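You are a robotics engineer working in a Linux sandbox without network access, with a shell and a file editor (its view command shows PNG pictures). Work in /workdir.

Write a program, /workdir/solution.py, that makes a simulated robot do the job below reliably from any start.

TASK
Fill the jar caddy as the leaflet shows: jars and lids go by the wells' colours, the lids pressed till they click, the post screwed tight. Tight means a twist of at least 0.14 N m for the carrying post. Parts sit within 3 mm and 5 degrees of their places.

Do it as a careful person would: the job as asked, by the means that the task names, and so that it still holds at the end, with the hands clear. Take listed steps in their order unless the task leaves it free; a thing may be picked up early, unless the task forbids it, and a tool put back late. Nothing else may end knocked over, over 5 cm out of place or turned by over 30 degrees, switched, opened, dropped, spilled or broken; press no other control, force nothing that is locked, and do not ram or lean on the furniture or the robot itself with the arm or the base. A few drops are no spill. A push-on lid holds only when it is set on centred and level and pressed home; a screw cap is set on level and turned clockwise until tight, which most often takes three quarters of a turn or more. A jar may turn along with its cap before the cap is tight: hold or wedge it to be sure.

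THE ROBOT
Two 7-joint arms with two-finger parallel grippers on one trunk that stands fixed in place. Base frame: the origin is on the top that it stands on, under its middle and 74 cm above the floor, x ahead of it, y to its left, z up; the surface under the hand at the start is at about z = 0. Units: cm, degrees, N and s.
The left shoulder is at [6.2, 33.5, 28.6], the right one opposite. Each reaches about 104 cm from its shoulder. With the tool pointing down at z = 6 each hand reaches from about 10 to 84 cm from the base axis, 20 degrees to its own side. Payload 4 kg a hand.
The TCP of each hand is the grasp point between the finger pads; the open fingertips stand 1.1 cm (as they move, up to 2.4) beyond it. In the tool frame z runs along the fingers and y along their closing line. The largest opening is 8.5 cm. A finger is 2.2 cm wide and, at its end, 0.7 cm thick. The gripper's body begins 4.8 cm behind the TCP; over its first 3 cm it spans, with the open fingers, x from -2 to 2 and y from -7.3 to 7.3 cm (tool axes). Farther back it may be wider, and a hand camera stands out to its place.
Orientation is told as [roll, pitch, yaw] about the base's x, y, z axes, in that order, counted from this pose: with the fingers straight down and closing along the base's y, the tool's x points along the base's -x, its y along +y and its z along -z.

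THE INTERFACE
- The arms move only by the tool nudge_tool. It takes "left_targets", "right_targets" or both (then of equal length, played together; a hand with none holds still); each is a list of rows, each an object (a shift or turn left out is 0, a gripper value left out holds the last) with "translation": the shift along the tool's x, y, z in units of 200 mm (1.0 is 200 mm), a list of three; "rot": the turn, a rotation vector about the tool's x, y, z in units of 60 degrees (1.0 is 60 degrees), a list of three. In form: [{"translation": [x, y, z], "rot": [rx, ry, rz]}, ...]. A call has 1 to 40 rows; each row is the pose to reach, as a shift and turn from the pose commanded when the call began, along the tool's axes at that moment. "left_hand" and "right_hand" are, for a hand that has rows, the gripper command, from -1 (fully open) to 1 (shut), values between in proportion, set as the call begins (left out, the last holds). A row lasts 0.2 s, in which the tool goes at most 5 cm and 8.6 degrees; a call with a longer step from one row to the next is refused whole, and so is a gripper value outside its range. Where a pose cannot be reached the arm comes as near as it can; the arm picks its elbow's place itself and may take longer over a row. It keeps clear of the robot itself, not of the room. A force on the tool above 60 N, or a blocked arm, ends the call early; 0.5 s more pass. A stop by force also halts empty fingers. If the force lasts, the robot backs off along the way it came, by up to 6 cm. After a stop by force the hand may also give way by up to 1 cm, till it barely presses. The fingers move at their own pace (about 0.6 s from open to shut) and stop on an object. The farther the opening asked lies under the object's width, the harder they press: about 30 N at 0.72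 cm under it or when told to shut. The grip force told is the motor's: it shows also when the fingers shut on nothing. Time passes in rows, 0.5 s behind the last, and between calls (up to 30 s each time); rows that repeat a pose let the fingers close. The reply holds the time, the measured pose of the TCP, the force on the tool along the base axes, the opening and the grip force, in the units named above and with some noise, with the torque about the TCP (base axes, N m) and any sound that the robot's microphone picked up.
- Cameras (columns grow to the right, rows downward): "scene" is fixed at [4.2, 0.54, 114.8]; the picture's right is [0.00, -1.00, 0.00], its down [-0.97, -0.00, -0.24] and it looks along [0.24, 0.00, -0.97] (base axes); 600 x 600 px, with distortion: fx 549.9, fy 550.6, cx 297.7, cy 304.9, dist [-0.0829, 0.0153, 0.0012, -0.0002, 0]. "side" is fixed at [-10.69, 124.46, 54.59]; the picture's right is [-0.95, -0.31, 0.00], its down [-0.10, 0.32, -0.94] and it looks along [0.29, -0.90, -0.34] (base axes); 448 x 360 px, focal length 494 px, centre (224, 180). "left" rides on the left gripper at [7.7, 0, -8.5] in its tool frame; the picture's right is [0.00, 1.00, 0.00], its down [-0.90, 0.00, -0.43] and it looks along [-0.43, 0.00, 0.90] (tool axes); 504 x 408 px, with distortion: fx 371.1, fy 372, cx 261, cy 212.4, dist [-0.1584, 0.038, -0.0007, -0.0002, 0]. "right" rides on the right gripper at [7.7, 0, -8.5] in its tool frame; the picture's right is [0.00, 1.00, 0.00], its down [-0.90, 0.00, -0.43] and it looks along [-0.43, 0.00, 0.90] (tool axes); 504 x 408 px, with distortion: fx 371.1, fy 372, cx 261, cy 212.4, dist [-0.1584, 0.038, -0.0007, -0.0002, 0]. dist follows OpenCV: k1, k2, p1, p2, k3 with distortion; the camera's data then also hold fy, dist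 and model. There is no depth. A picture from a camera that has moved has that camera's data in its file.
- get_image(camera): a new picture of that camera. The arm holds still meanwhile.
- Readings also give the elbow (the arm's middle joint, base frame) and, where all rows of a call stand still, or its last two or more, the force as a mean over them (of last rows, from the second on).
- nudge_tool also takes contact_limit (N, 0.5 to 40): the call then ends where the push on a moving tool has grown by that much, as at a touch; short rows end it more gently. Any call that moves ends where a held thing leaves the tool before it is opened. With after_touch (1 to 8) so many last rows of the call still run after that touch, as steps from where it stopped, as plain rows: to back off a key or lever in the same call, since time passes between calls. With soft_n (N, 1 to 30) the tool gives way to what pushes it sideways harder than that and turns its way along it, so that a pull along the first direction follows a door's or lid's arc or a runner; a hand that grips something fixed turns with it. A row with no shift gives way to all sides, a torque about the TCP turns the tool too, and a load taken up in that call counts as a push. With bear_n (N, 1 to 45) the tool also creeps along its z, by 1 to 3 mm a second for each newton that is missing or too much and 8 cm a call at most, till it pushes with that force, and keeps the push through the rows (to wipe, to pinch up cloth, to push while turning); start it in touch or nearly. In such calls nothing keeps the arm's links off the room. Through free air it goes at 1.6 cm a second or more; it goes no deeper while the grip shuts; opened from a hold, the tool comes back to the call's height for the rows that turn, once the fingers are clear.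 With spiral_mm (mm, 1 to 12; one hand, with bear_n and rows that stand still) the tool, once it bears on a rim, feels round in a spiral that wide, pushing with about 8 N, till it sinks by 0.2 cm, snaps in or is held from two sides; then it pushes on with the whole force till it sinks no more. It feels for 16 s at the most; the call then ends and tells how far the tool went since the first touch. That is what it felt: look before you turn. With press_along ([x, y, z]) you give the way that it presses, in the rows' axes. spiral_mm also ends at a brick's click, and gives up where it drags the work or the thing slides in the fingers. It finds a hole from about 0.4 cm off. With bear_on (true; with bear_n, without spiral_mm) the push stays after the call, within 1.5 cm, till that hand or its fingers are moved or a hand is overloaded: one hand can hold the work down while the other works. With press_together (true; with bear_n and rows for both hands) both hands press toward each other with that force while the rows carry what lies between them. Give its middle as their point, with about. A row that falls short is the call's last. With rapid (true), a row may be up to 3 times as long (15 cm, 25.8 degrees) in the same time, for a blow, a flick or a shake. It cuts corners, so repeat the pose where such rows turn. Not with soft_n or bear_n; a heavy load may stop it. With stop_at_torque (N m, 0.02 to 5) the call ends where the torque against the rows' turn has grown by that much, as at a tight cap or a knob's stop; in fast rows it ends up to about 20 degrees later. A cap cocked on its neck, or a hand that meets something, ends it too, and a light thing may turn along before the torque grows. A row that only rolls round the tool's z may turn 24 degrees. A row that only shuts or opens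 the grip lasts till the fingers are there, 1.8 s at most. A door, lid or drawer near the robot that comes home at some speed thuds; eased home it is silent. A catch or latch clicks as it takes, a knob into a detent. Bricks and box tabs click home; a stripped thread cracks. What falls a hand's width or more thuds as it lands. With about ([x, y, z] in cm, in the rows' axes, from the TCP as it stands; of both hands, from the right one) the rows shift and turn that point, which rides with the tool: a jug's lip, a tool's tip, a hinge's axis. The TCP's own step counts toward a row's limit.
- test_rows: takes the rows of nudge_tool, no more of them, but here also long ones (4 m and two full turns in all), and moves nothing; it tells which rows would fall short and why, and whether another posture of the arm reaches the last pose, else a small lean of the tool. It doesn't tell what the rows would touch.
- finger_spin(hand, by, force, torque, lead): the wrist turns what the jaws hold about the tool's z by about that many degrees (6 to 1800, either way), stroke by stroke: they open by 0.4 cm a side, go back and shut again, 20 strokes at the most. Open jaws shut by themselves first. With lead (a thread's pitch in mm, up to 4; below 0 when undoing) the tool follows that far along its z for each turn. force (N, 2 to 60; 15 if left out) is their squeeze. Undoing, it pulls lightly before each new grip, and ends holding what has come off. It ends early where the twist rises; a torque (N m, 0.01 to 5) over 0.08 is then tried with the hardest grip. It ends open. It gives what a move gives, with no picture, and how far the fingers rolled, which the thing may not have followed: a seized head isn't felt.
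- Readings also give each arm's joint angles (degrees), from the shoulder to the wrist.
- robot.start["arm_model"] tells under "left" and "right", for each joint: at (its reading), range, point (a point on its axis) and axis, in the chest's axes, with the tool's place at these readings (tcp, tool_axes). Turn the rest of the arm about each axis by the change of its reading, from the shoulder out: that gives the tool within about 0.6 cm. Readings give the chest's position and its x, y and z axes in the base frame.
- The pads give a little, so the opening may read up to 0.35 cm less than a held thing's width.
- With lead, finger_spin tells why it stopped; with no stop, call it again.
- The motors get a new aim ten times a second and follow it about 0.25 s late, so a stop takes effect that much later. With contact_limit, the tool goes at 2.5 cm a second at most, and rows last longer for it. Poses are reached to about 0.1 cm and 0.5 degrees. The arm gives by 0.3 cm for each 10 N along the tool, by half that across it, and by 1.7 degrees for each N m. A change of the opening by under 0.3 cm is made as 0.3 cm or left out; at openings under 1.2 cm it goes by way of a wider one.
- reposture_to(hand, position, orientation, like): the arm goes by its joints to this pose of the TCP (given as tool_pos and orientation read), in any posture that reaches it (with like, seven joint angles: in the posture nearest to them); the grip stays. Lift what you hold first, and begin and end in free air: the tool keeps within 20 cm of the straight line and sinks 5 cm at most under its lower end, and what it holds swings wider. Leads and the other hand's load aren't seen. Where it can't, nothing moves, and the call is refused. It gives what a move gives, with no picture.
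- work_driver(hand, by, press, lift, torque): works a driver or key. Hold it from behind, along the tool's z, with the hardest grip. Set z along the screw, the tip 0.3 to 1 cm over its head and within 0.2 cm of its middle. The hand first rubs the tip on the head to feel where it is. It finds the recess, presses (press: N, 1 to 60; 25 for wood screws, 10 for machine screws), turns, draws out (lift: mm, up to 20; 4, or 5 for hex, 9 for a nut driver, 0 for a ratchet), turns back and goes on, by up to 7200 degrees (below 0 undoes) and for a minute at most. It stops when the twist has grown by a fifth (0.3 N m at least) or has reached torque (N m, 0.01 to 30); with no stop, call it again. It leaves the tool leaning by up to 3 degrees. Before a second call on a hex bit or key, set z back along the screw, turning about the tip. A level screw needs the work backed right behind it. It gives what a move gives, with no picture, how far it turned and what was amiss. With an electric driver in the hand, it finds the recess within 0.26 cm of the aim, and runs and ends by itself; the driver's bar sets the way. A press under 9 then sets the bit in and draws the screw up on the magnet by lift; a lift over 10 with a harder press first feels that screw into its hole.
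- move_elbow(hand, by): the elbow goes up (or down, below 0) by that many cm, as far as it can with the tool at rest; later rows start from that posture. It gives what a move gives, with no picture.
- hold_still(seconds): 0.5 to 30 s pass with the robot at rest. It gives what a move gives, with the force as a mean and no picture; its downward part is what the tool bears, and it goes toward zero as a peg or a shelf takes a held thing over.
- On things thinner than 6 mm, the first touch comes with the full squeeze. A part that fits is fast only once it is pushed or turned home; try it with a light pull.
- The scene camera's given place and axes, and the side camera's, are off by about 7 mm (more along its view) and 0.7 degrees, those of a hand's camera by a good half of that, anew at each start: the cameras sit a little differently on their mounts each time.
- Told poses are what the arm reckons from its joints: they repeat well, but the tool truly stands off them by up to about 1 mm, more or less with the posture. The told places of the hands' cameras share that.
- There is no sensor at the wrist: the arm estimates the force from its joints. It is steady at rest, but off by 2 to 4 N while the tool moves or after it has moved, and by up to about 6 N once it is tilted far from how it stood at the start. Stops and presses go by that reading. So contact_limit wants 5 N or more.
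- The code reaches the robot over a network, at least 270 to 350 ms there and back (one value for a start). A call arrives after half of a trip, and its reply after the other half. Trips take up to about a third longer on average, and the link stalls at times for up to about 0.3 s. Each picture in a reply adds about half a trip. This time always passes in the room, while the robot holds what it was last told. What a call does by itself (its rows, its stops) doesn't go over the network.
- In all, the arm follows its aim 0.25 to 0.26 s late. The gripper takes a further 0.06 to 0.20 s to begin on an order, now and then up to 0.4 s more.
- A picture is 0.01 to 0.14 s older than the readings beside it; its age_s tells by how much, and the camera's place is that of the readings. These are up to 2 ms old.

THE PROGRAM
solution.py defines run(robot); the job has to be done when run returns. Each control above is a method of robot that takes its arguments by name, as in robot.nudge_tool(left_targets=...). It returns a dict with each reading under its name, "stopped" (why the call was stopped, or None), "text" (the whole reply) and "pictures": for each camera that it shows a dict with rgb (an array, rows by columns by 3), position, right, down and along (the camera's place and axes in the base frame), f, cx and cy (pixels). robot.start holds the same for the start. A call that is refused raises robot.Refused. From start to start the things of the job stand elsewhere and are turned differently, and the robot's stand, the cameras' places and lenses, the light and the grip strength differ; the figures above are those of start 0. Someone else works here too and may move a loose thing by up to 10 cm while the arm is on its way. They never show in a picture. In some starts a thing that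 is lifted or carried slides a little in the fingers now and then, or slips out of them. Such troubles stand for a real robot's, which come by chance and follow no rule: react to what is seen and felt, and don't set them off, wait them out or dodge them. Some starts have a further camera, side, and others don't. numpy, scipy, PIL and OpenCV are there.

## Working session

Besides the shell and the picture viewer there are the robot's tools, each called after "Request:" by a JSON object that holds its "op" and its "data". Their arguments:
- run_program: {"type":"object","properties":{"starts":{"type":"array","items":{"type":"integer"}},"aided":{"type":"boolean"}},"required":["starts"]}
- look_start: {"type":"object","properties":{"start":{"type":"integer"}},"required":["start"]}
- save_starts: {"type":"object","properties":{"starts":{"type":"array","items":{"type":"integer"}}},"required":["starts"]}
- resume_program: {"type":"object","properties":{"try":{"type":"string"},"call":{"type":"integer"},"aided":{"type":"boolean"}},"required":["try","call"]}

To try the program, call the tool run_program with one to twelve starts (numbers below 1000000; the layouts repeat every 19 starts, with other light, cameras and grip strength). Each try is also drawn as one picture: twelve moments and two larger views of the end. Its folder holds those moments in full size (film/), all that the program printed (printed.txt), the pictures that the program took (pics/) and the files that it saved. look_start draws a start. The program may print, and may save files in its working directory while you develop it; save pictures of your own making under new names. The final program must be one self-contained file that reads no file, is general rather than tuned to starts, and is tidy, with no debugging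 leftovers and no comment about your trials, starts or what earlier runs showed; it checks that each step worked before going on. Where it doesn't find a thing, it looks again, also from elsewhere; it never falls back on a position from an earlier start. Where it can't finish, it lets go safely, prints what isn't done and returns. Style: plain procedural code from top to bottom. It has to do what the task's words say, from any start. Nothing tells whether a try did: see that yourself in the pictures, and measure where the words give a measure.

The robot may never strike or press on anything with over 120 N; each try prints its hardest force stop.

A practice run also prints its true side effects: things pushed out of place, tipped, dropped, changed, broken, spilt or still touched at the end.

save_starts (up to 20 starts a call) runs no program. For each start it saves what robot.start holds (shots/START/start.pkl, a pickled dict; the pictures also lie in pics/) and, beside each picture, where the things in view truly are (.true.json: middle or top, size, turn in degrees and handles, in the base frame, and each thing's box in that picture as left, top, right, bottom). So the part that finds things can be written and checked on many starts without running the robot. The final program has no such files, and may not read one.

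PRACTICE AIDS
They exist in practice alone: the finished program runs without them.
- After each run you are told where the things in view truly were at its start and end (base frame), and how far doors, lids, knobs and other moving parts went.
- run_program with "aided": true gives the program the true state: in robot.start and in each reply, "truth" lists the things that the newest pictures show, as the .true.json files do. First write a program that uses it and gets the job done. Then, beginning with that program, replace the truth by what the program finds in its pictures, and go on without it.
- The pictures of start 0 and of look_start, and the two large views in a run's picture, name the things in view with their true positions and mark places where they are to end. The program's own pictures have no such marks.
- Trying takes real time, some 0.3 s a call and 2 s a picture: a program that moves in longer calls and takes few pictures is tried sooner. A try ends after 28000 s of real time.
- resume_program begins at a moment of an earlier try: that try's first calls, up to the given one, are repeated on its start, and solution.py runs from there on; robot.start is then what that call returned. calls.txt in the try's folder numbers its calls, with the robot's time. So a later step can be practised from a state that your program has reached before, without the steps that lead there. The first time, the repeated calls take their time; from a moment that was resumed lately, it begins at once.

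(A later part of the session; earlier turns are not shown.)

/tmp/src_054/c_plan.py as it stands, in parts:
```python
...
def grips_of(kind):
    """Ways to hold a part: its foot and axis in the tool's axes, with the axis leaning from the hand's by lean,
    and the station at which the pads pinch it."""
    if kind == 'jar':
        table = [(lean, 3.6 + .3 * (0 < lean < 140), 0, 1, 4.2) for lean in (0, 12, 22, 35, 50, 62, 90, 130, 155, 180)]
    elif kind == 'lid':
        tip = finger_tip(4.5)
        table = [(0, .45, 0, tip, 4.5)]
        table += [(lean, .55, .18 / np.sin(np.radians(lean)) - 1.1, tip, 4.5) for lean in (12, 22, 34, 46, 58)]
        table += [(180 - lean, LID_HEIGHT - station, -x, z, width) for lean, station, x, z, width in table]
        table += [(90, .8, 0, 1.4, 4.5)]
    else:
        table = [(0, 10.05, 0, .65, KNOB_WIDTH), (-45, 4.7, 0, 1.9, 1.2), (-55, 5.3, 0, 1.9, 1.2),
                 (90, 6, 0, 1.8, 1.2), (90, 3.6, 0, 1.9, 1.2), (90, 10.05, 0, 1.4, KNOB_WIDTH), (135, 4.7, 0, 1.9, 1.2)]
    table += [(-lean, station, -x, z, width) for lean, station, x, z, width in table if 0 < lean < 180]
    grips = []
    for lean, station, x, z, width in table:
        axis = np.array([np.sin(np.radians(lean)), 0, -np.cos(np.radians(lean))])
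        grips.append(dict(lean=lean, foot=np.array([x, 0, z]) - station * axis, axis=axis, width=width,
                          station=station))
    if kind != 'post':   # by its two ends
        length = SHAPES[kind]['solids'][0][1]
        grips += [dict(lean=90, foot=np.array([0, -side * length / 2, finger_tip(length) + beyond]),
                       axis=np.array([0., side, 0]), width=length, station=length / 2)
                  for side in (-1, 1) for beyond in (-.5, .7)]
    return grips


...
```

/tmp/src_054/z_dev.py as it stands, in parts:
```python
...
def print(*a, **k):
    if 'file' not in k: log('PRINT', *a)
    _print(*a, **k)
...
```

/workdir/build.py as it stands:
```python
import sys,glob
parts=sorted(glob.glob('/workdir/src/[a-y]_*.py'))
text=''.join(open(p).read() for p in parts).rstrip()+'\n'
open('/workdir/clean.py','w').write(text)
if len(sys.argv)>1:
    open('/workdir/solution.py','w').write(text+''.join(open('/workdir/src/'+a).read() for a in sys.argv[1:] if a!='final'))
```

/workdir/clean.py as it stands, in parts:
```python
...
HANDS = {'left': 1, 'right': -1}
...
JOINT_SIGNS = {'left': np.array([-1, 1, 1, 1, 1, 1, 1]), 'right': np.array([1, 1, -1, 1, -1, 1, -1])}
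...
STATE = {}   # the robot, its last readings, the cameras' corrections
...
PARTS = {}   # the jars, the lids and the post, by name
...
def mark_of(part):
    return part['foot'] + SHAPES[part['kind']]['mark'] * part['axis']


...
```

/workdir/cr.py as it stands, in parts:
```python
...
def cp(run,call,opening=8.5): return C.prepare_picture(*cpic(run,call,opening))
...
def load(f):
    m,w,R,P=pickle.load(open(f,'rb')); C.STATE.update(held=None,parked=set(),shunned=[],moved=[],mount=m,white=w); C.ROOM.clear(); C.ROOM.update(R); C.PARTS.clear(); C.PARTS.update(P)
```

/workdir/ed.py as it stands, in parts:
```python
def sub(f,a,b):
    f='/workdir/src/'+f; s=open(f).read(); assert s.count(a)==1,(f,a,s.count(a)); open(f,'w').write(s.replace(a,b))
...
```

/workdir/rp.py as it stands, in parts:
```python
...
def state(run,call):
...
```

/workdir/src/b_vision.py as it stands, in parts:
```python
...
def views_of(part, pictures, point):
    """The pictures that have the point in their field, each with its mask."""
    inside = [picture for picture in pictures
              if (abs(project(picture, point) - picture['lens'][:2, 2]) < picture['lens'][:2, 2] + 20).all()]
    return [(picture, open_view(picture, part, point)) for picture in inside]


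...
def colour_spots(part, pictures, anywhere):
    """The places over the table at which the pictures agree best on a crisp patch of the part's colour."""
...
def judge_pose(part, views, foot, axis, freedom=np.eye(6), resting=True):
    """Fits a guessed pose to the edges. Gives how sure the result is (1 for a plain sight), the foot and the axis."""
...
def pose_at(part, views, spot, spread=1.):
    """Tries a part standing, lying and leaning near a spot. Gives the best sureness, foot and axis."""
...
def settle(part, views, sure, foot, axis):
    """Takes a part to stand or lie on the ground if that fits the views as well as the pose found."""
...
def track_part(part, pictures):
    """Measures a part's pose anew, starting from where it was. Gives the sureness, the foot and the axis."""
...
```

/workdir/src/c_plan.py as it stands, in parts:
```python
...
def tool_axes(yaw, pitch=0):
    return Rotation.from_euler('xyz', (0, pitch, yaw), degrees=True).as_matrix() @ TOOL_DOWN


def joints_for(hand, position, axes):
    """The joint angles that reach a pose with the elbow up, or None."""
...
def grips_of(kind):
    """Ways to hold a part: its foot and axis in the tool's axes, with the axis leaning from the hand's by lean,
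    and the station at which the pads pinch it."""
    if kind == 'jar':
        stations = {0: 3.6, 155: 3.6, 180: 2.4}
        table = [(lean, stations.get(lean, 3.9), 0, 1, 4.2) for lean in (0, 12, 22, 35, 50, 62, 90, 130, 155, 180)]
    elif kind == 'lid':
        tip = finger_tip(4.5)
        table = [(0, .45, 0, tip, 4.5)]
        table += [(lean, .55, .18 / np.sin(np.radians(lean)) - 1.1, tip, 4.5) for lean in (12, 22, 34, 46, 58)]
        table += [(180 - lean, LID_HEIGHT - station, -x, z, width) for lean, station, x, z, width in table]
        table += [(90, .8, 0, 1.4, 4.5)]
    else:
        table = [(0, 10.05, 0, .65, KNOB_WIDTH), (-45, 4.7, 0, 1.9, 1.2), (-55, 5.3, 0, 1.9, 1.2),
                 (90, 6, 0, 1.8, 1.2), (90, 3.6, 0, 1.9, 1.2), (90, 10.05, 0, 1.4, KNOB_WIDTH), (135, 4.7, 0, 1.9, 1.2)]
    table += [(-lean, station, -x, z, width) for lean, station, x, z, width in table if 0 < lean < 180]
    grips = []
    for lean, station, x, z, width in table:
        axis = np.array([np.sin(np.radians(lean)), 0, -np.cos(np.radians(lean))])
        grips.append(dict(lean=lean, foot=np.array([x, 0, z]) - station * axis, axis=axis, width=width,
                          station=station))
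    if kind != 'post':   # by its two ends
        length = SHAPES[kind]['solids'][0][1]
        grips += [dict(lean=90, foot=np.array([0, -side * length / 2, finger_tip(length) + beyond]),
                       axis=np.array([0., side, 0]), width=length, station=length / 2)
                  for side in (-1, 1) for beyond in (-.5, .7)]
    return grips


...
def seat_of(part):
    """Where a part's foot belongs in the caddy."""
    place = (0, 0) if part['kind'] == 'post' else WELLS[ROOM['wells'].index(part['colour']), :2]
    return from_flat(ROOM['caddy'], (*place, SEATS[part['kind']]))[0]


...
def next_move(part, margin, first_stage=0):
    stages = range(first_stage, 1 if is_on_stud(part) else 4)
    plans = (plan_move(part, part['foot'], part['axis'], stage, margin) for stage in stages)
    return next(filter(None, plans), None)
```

Request:
{"op": "resume_program", "data": {"try": "054_start104", "call": 266, "aided": true}}

```text
start 104: the program ran to its end; ended at 2085 s after 492 calls; force stops 0; side effects: none; picture: runs/055_start104/film.png
truly, at the start (base frame, cm): jar caddy middle [33.8, -13.5, 2.3], turned 96.0 degrees; caper jar middle [39.7, 29.2, 3.8], turned -69.0 degrees; pistachio jar middle [46.0, 20.4, 3.8], turned -118.0 degrees; lemon zest jar middle [17.0, 27.1, 2.1], turned 96.0 degrees; chilli jar middle [38.5, 10.9, 3.8], turned -121.0 degrees; garlic jar middle [10.0, 18.0, 3.0], turned 154.0 degrees; pepper jar middle [47.6, 5.0, 3.8], turned -129.0 degrees; salt jar middle [36.7, 19.0, 3.8], turned 52.0 degrees; cumin jar middle [17.3, 11.9, 2.1], turned 96.0 degrees; teal lid middle [36.1, -53.3, 1.6], turned -28.0 degrees; green lid middle [24.9, -49.0, 1.6], turned -5.0 degrees; yellow lid middle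 [46.0, -42.2, 1.6], turned 90.0 degrees; red lid middle [19.5, -35.5, 0.8], turned 132.0 degrees; purple lid middle [45.7, -32.0, 1.6], turned 89.0 degrees; black lid middle [37.0, -33.7, 1.6], turned 90.0 degrees; blue lid middle [28.0, -42.2, 1.6], turned 90.0 degrees
truly, at the end (base frame, cm): jar caddy middle [33.8, -13.5, 2.3], turned 96.0 degrees; caper jar middle [30.7, -23.4, 4.3], turned -129.0 degrees; lemon zest jar middle [29.4, -10.7, 4.3], turned -179.0 degrees; chilli jar middle [28.7, -4.3, 4.3], turned -151.0 degrees; garlic jar middle [39.0, -22.5, 4.3], turned -84.0 degrees; pepper jar middle [38.2, -16.2, 4.3], turned -129.0 degrees; salt jar middle [37.5, -9.8, 4.3], turned 82.0 degrees; cumin jar middle [36.8, -3.4, 4.3], turned -136.0 degrees; teal lid middle [30.7, -23.4, 7.1], turned 32.0 degrees; green lid middle [30.1, -17.1, 7.1], turned 100.0 degrees; yellow lid middle [29.4, -10.7, 7.1], turned 150.0 degrees; red lid middle [28.7, -4.3, 7.1], turned -138.0 degrees; purple lid middle [39.0, -22.5, 7.1], turned 104.0 degrees; black lid middle [38.2, -16.2, 7.1], turned 120.0 degrees; blue lid middle [37.5, -9.8, 7.1], turned -165.0 degrees; orange lid middle [36.8, -3.4, 7.1], turned 164.0 degrees
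the purple jar stands on its head
there is no way to take the purple jar
the purple jar stands on its head
there is no way to take the purple jar
there is no way to take the purple jar
the purple jar stands on its head
there is no way to take the purple jar
there is no way to take the purple jar
the purple jar didn't go in
The caddy is filled.
```

```bash
cd /workdir; python build.py final; cat /tmp/o1; r=$(ls -d runs/055*); echo $r; grep -vE "caddy \d|feel|carry" $r/log.txt | head -50 | cut -c1-200
```

```text
312 []
runs/055_start104
7 695.4   caddy 0.95 [-0.02  0.01 -0.01]
7 695.4 PRINT the purple jar stands on its head
7 695.4   inspected
7 695.4   LOST purple jar [ 38.76 -22.58   3.9 ]
7 695.4 PRINT there is no way to take the purple jar
13 738.9   caddy 0.93 [0.02 0.03 0.  ]
13 738.9   find [('purple jar', array([ 38.76, -22.52,   1.46]))]
13 738.9 PLAN purple jar right 0 final from [ 38.76 -22.52   1.46] [ 0.12 -0.08  0.99] room 1.1/6.4 1.2
16 760.1   track purple jar 0.94 [-0.07  0.17  0.  ] err [0.13 0.01 0.13] tilt 8/180
23 775.0   held z 12.9 [-0.09  0.   -0.13] 1.6 w 4.2 err [-0.    0.03  0.3 ] tilt 2/172
23 775.0   caddy 0.88 [ 0.05 -0.05  0.04]
26 785.6    nudge_tool {'bear_n': 10, 'spiral_mm': 4} None stopped in row 3 (right hand): it sank and bears again, or is held from two sides; the commanded pose is now the measured one [38.84, -22.84,
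35 812.6   caddy 0.96 [-0.05  0.01 -0.02]
35 812.6 PRINT the purple jar stands on its head
35 812.6   inspected
35 812.6   LOST purple jar [ 38.78 -22.59   3.9 ]
35 812.6 PRINT there is no way to take the purple jar
41 855.3   caddy 0.94 [0.02 0.04 0.01]
41 855.3   find [('purple jar', array([ 38.8 , -22.53,   7.3 ]))]
41 855.3   LOST purple jar [ 38.8  -22.53   3.9 ]
41 855.3 PRINT there is no way to take the purple jar
76 963.0   find [('purple jar', array([ 39.48, -23.55,   2.7 ]))]
76 963.0 PLAN purple jar right 12 final from [ 39.48 -23.55   2.7 ] [-0.1   0.3   0.95] room 2.2/6.4 1.4
79 991.6   track purple jar 0.65 [-0.02 -0.1   0.  ] err [ 0.25 -0.27  1.25] tilt 18/180
86 1004.8   held z 13.1 [-0.02  0.    0.45] 0.8 w 4.17 err [ 0.37 -0.52  0.71] tilt 1/162
86 1004.8   caddy 0.85 [ 0.02 -0.04 -0.01]
89 1024.0    nudge_tool {'bear_n': 10, 'spiral_mm': 4} None stopped in row 3 (right hand): it sank and bears again, or is held from two sides; the commanded pose is now the measured one [39.28, -23.19
98 1050.8   caddy 0.96 [-0.02 -0.   -0.02]
98 1050.8 PRINT the purple jar stands on its head
98 1050.8   inspected
98 1050.8   LOST purple jar [ 38.79 -22.59   3.9 ]
98 1050.8 PRINT there is no way to take the purple jar
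104 1094.2   caddy 0.93 [-0.    0.05  0.02]
104 1094.2   find [('purple jar', array([ 39.11, -23.04,   7.53]))]
104 1094.2   LOST purple jar [ 38.93 -22.63   4.16]
104 1094.2 PRINT there is no way to take the purple jar
138 1199.3   find [('purple jar', array([ 39.64, -24.34,   3.12]))]
138 1199.3 PLAN purple jar right 12 final from [ 39.64 -24.34   3.12] [-0.09  0.34  0.94] room 2.3/6.4 1.4
141 1231.5   track purple jar 0.70 [-0.08  0.09  0.  ] err [ 0.37 -0.54  1.43] tilt 21/171
148 1244.5   held z 13.2 [-0.07  0.    0.1 ] 0.9 w 4.23 err [ 0.58 -0.94  1.  ] tilt 1/151
148 1244.5   caddy 0.78 [ 0.02 -0.04  0.02]
155 1253.9   held z 13.3 [ 0.09  0.   -0.02] 0.9 w 4.23 err [ 0.56 -0.93  0.99] tilt 0/150
155 1253.9   caddy 0.78 [ 0.04 -0.01 -0.03]
162 1263.5   held z 13.2 [0.04 0.   0.02] 0.5 w 4.23 err [ 0.56 -0.9   0.99] tilt 0/149
162 1263.5   caddy 0.73 [-0.04 -0.02  0.01]
166 1270.7 PRINT the purple jar didn't go in
169 1275.0   held z 14.7 [ 0.02  0.   -0.11] 0.2 w 4.23 err [ 1.08 -0.25  1.08] tilt 0/148
173 1283.5 PLAN purple jar right 12 final from [15.93 -5.19  0.  ] [0. 0. 1.] room 2.4/6.4 1.4
176 1287.0   track purple jar 0.95 [ 5.62 -2.04  2.1 ] err [-0.02 -0.05  0.  ] tilt 90/90
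176 1287.0 PLAN purple jar right 90 to [13.88 -7.36  2.08] [0.71 0.71 0.  ] from [21.55 -7.23  2.1 ] [-0.96  0.29  0.  ] room 1.0/6.4 2.6
grep: warning: stray \ before d
```

```bash
cd /workdir; python - <<'E'
from ed import *
sub('c_plan.py',"""        table = [(lean, 3.6 + .3 * (0 < lean < 140), 0, 1, 4.2) for lean in (0, 12, 22, 35, 50, 62, 90, 130, 155, 180)]
""","""        stations = {0: 3.6, 155: 3.6, 180: 2.4}
        table = [(lean, stations.get(lean, 3.9), 0, 1, 4.2) for lean in (0, 12, 22, 35, 50, 62, 90, 130, 155, 180)]
""")
E
python build.py final; sed -n 50,75p runs/055_start104/log.txt >/dev/null; grep -E "purple jar" runs/055_start104/log.txt | tail -12 | cut -c1-200
cat > z11.py <<'E'
from cr import *
run='055_start104'
pic,d=state(run,16); p=C.PARTS['purple jar']; seat=C.seat_of(p)
p.update(foot=seat+6*C.UP,axis=-C.UP)
v=C.views_of(p,[pic],C.mark_of(p))
print(C.judge_pose(p,v,p['foot'],p['axis'],.3*C.SLIDING), C.track_part(p,[pic]))
for h in C.HANDS: C.STATE['readings'].setdefault(h+'_grip_width',8.5)
for h in C.HANDS:
    j=C.joints_for(h,np.array([30.,55*C.HANDS[h],32]),C.tool_axes(170*C.HANDS[h])); C.STATE['readings'][h+'_joint angles']=j*C.JOINT_SIGNS[h]
    C.STATE['readings'].setdefault(h+'_tool_pos',np.array([30.,55*C.HANDS[h],32])); C.STATE['readings'].setdefault(h+'_orientation',[0,0,0])
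for n,q in C.PARTS.items():
    if q['kind']=='jar':
        keep=dict(q); p.update(foot=seat,axis=C.UP,placed=True)
        q.update(foot=C.seat_of(q)+6*C.UP,axis=-C.UP,placed=False); t=time.time()
        m=C.next_move(q,.45) or C.next_move(q,.2)
        print(n,m and (m['hand'],m['grip']['lean'],m['foot'],m['axis'],round(m['pick']['room'],2)),round(time.time()-t,1)); q.update(keep)
# the later looks of the clean run, with the true way round
load('/tmp/s104.pkl'); p=C.PARTS['purple jar']
for c,op in ((240,6.4),(254,6.4)):
    q=cp('054_start104',c,op); p.update(foot=None,axis=None)
    spot=C.colour_spots(p,[q],False)[0]; v=C.views_of(p,[q],spot)
    s,f,a=C.pose_at(p,v,spot,1.2); s,f,a=C.settle(p,v,s,f,a); print(c,round(s,2),f,a)
    for sh in (6,6.8):
        print('   other way',C.settle(p,v,*C.judge_pose(p,v,f+sh*a,-a)))
E
python z11.py
```

```text
138 1199.3   find [('purple jar', array([ 39.64, -24.34,   3.12]))]
138 1199.3 PLAN purple jar right 12 final from [ 39.64 -24.34   3.12] [-0.09  0.34  0.94] room 2.3/6.4 1.4
141 1231.5   track purple jar 0.70 [-0.08  0.09  0.  ] err [ 0.37 -0.54  1.43] tilt 21/171
166 1270.7 PRINT the purple jar didn't go in
173 1283.5 PLAN purple jar right 12 final from [15.93 -5.19  0.  ] [0. 0. 1.] room 2.4/6.4 1.4
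176 1287.0   track purple jar 0.95 [ 5.62 -2.04  2.1 ] err [-0.02 -0.05  0.  ] tilt 90/90
176 1287.0 PLAN purple jar right 90 to [13.88 -7.36  2.08] [0.71 0.71 0.  ] from [21.55 -7.23  2.1 ] [-0.96  0.29  0.  ] room 1.0/6.4 2.6
179 1294.0   track purple jar 1.04 [-0.01  0.03  0.  ] err [-0.03 -0.04  0.  ] tilt 90/90
190 1321.8 PLAN purple jar right 62 to [29.5  15.76  0.8 ] [0. 0. 1.] from [13.86 -7.3   2.08] [0.71 0.71 0.  ] room 1.5/6.4 1.9
193 1328.0   track purple jar 0.89 [ 0.   -0.05  0.  ] err [-0.09  0.04 -0.02] tilt 90/90
214 1361.3 PLAN purple jar right 0 final from [29.5  15.67  0.8 ] [0. 0. 1.] room 7.2/6.4 1.2
219 1372.5   track purple jar 0.91 [-0.07 -0.01  0.  ] err [-0.07 -0.03  0.  ] tilt 0/0
(np.float64(0.9835379042369966), array([ 38.87, -22.56,   7.3 ]), array([ 0.,  0., -1.])) (np.float64(0.9835379042369966), array([ 38.87, -22.56,   7.3 ]), array([ 0.,  0., -1.]))
red jar ('left', 180, array([16.  , -5.22,  6.  ]), array([-0., -0., -1.]), np.float64(1.2)) 8.4
yellow jar ('left', 180, array([16.  , -5.22,  6.  ]), array([-0., -0., -1.]), np.float64(1.18)) 7.5
green jar ('left', 180, array([16.  , -5.22,  6.  ]), array([-0., -0., -1.]), np.float64(1.2)) 7.5
teal jar ('left', 180, array([16.  , -5.22,  6.  ]), array([-0., -0., -1.]), np.float64(1.2)) 7.3
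orange jar ('right', 180, array([35.5 ,  8.28,  6.8 ]), array([-0., -0., -1.]), np.float64(1.18)) 6.5
blue jar ('right', 180, array([35.5 ,  8.28,  6.8 ]), array([-0., -0., -1.]), np.float64(1.18)) 9.9
black jar ('right', 180, array([16.  , -5.22,  6.  ]), array([-0., -0., -1.]), np.float64(1.18)) 6.1
purple jar ('right', 180, array([16.  , -5.22,  6.  ]), array([-0., -0., -1.]), np.float64(1.2)) 5.5
240 0.87 [31.83 22.8   2.9 ] [0.7  0.71 0.  ]
   other way (np.float64(0.5987342821355662), array([35.66, 26.85,  2.9 ]), array([-0.67, -0.75,  0.  ]))
   other way (np.float64(0.6723456502963515), array([36.58, 27.63,  2.9 ]), array([-0.7 , -0.71,  0.  ]))
254 0.67 [37.43 15.9   0.8 ] [0. 0. 1.]
   other way (np.float64(0.8064720158603366), array([37.13, 15.68,  6.8 ]), array([ 0.,  0., -1.]))
   other way (np.float64(0.8065199978130978), array([37.13, 15.68,  6.8 ]), array([ 0.,  0., -1.]))
```

```bash
cd /workdir; python build.py z_dev.py; cat /tmp/hook104.py >> solution.py
```

```text
(no output)
```

Request:
{"op": "resume_program", "data": {"try": "054_start104", "call": 266, "aided": true}}

```text
start 104: the program ran to its end; ended at 1562 s after 339 calls; force stops 0; side effects: none; picture: runs/056_start104/film.png
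truly, at the start (base frame, cm): jar caddy middle [33.8, -13.5, 2.3], turned 96.0 degrees; caper jar middle [39.7, 29.2, 3.8], turned -69.0 degrees; pistachio jar middle [46.0, 20.4, 3.8], turned -118.0 degrees; lemon zest jar middle [17.0, 27.1, 2.1], turned 96.0 degrees; chilli jar middle [38.5, 10.9, 3.8], turned -121.0 degrees; garlic jar middle [10.0, 18.0, 3.0], turned 154.0 degrees; pepper jar middle [47.6, 5.0, 3.8], turned -129.0 degrees; salt jar middle [36.7, 19.0, 3.8], turned 52.0 degrees; cumin jar middle [17.3, 11.9, 2.1], turned 96.0 degrees; teal lid middle [36.1, -53.3, 1.6], turned -28.0 degrees; green lid middle [24.9, -49.0, 1.6], turned -5.0 degrees; yellow lid middle [46.0, -42.2, 1.6], turned 90.0 degrees; red lid middle [19.5, -35.5, 0.8], turned 132.0 degrees; purple lid middle [45.7, -32.0, 1.6], turned 89.0 degrees; black lid middle [37.0, -33.7, 1.6], turned 90.0 degrees; blue lid middle [28.0, -42.2, 1.6], turned 90.0 degrees
truly, at the end (base frame, cm): jar caddy middle [33.8, -13.5, 2.3], turned 96.0 degrees; caper jar middle [30.7, -23.5, 4.3], turned -129.0 degrees; pistachio jar middle [30.1, -17.1, 4.3], turned 137.0 degrees; lemon zest jar middle [29.4, -10.7, 4.3], turned -180.0 degrees; chilli jar middle [28.7, -4.3, 4.3], turned -150.0 degrees; garlic jar middle [39.0, -22.6, 4.3], turned 152.0 degrees; pepper jar middle [38.2, -16.2, 4.3], turned -129.0 degrees; salt jar middle [37.5, -9.8, 4.3], turned 82.0 degrees; teal lid middle [30.7, -23.5, 7.1], turned 32.0 degrees; green lid middle [30.1, -17.1, 7.1], turned 100.0 degrees; yellow lid middle [29.4, -10.7, 7.1], turned 151.0 degrees; red lid middle [28.7, -4.3, 7.1], turned -138.0 degrees; purple lid middle [39.0, -22.6, 7.1], turned 103.0 degrees; black lid middle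 [38.2, -16.2, 7.1], turned 120.0 degrees; blue lid middle [37.5, -9.8, 7.1], turned -165.0 degrees; orange lid middle [36.8, -3.4, 7.1], turned 163.0 degrees
the purple jar stands on its head
The caddy is filled.
```

```bash
cd /workdir; python build.py final; grep -E "purple jar|PRINT|held|FORCE" runs/056_start104/log.txt | head -20 | cut -c1-200; awk 'length>120' solution.py; python -c "import solution; print('ok')"; grep -nE "open\(|pickle|truth|DEV" solution.py
```

```text
7 695.4 PRINT the purple jar stands on its head
7 695.4 PLAN purple jar right 180 to [16.   -5.23  6.  ] [-0. -0. -1.] from [ 38.76 -22.58   7.3 ] [-0. -0. -1.] room 1.2/6.4 2.4
10 718.6   track purple jar 0.93 [ 0.09 -0.03  0.  ] err [-0.05 -0.01  0.  ] tilt 180/180
17 732.2   held z 14.4 [-0.02  0.   -0.04] 0.6 w 4.17 err [-0.    0.02  0.09] tilt 179/180
21 743.3 PLAN purple jar right 155 to [46.   15.77  2.84] [0. 1. 0.] from [16.   -5.29  6.  ] [-0. -0. -1.] room 2.5/6.4 1.6
24 750.8   track purple jar 0.88 [-0.07  0.03  0.  ] err [-0.07  0.04  0.  ] tilt 180/180
31 770.7   held z 16.7 [-0.01  0.   -0.  ] 0.2 w 4.17 err [-0.   -0.07 -0.01] tilt 90/90
35 782.8 PLAN purple jar left -50 to [41.5   9.77  0.8 ] [0. 0. 1.] from [45.97 15.74  2.84] [0. 1. 0.] room 1.3/6.4 6.3
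39 797.6   track purple jar 1.00 [0.33 0.04 0.  ] err [-0.2  -0.02 -0.06] tilt 90/90
56 821.3   held z 12.8 [ 0.04  0.   -0.09] 1.1 w 4.2 err [-0.1   0.01  0.08] tilt 1/0
60 832.0 PLAN purple jar left 12 final from [41.53  9.74  0.8 ] [0. 0. 1.] room 4.8/6.4 1.1
63 838.7   track purple jar 0.85 [-0.09 -0.02  0.  ] err [-0.16  0.13  0.  ] tilt 0/0
70 851.3   held z 14.6 [-0.1   0.   -0.13] 0.9 w 4.2 err [-0.1   0.09  0.13] tilt 1/0
92 927.7   held z 11.6 [ 0.    0.   -0.01] 1.3 w 4.51 err [-0.02 -0.12  0.01] tilt 1/0
106 954.9   held z 12.6 [-0.04  0.   -0.08] 0.3 w 4.55 err [0.04 0.01 0.08] tilt 0/0
127 996.9   held z 12.5 [-0.01  0.   -0.08] 0.0 w 4.48 err [-0.04  0.06  0.06] tilt 0/0
148 1040.6   held z 12.5 [-0.02  0.   -0.01] 0.6 w 4.51 err [0.01 0.05 0.03] tilt 1/0
169 1082.1   held z 12.6 [-0.03  0.   -0.08] 0.9 w 4.51 err [0.01 0.05 0.03] tilt 1/0
190 1122.7   held z 12.4 [0.01 0.   0.04] 0.9 w 4.51 
211 1165.2   held z 12.5 [-0.03  0.   -0.08] 0.9 w 4.55 err [-0.02  0.07  0.06] tilt 1/0
ok
```

```bash
cd /workdir; python build.py final; cmp clean.py solution.py && echo same; awk 'length>120' solution.py; python -c "import solution; print('ok')"; grep -nE "open\(|pickle|truth|DEV" solution.py; diff /tmp/solution_054.py solution.py; cp solution.py /tmp/solution_057.py; rm -rf /tmp/src_057; cp -r src /tmp/src_057
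```

```text
same
ok
60c60
< LID_HEIGHT, POST_LENGTH, KNOB_WIDTH = 1.6, 11.15, 3.4
---
> JAR_HEIGHT, LID_HEIGHT, POST_LENGTH, KNOB_WIDTH = 6, 1.6, 11.15, 3.4
727c727,728
<             best = max(best, (sure - .03 * rank, foot, axis), key=lambda match: match[0])
---
>             unlikely = .03 * rank + .15 * (kind == 'jar' and axis[2] < -.5)   # a jar's ends look much alike
>             best = max(best, (sure - unlikely, foot, axis), key=lambda match: match[0])
791a793,797
> def axes_in_well():
>     """How a jar may stand in its well: straight, or askew to one side."""
>     return [UP, *unit(UP + .17 * circle(6))]
> 
> 
795,796c801,802
<     axes = [UP, *unit(UP + .17 * circle(6))]
<     matches = [judge_pose(part, views, base + (part['foot'] - base)[2] * axis, axis, resting=False) for axis in axes]
---
>     matches = [judge_pose(part, views, base + (part['foot'] - base)[2] * axis, axis, resting=False)
>                for axis in axes_in_well()]
800a807,814
> def on_its_head(jar, pictures):
>     """Whether a jar in its well fits the pictures better upside down than upright or askew."""
>     views = views_of(jar, pictures, mark_of(jar))
>     poses = [(jar['foot'] + JAR_HEIGHT * UP, -UP)] + [(jar['foot'], axis) for axis in axes_in_well()]
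>     turned, *upright = (judge_pose(jar, views, *pose, .3 * SLIDING, resting=False)[0] for pose in poses)
>     return len(views) > 1 and turned > max(max(upright) + .08, .6)
> 
> 
1001c1015,1016
<         table = [(lean, 3.6 + .3 * (0 < lean < 140), 0, 1, 4.2) for lean in (0, 12, 22, 35, 50, 62, 90, 130, 155, 180)]
---
>         stations = {0: 3.6, 155: 3.6, 180: 2.4}
>         table = [(lean, stations.get(lean, 3.9), 0, 1, 4.2) for lean in (0, 12, 22, 35, 50, 62, 90, 130, 155, 180)]
1764c1779
<     """Looks whether the parts that were put in are in their places, and whether the jars stand straight."""
---
>     """Looks whether the parts that were put in are in their places, and whether the jars stand upright and straight."""
1773a1789,1791
>             elif part['kind'] == 'jar' and on_its_head(part, pictures):
>                 print(f"the {part['name']} stands on its head")
>                 part.update(foot=foot + JAR_HEIGHT * UP, axis=-UP, placed=False, fast=False, askew=False)
1790a1809
>         expected = [part for part in parts if part['fast'] or not turn]
1792c1811
<         if (turn or all(part['fast'] for part in parts)) and not any(part['askew'] for part in PARTS.values()):
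---
>         if all(part['fast'] for part in expected) and not any(part['askew'] for part in PARTS.values()):
```

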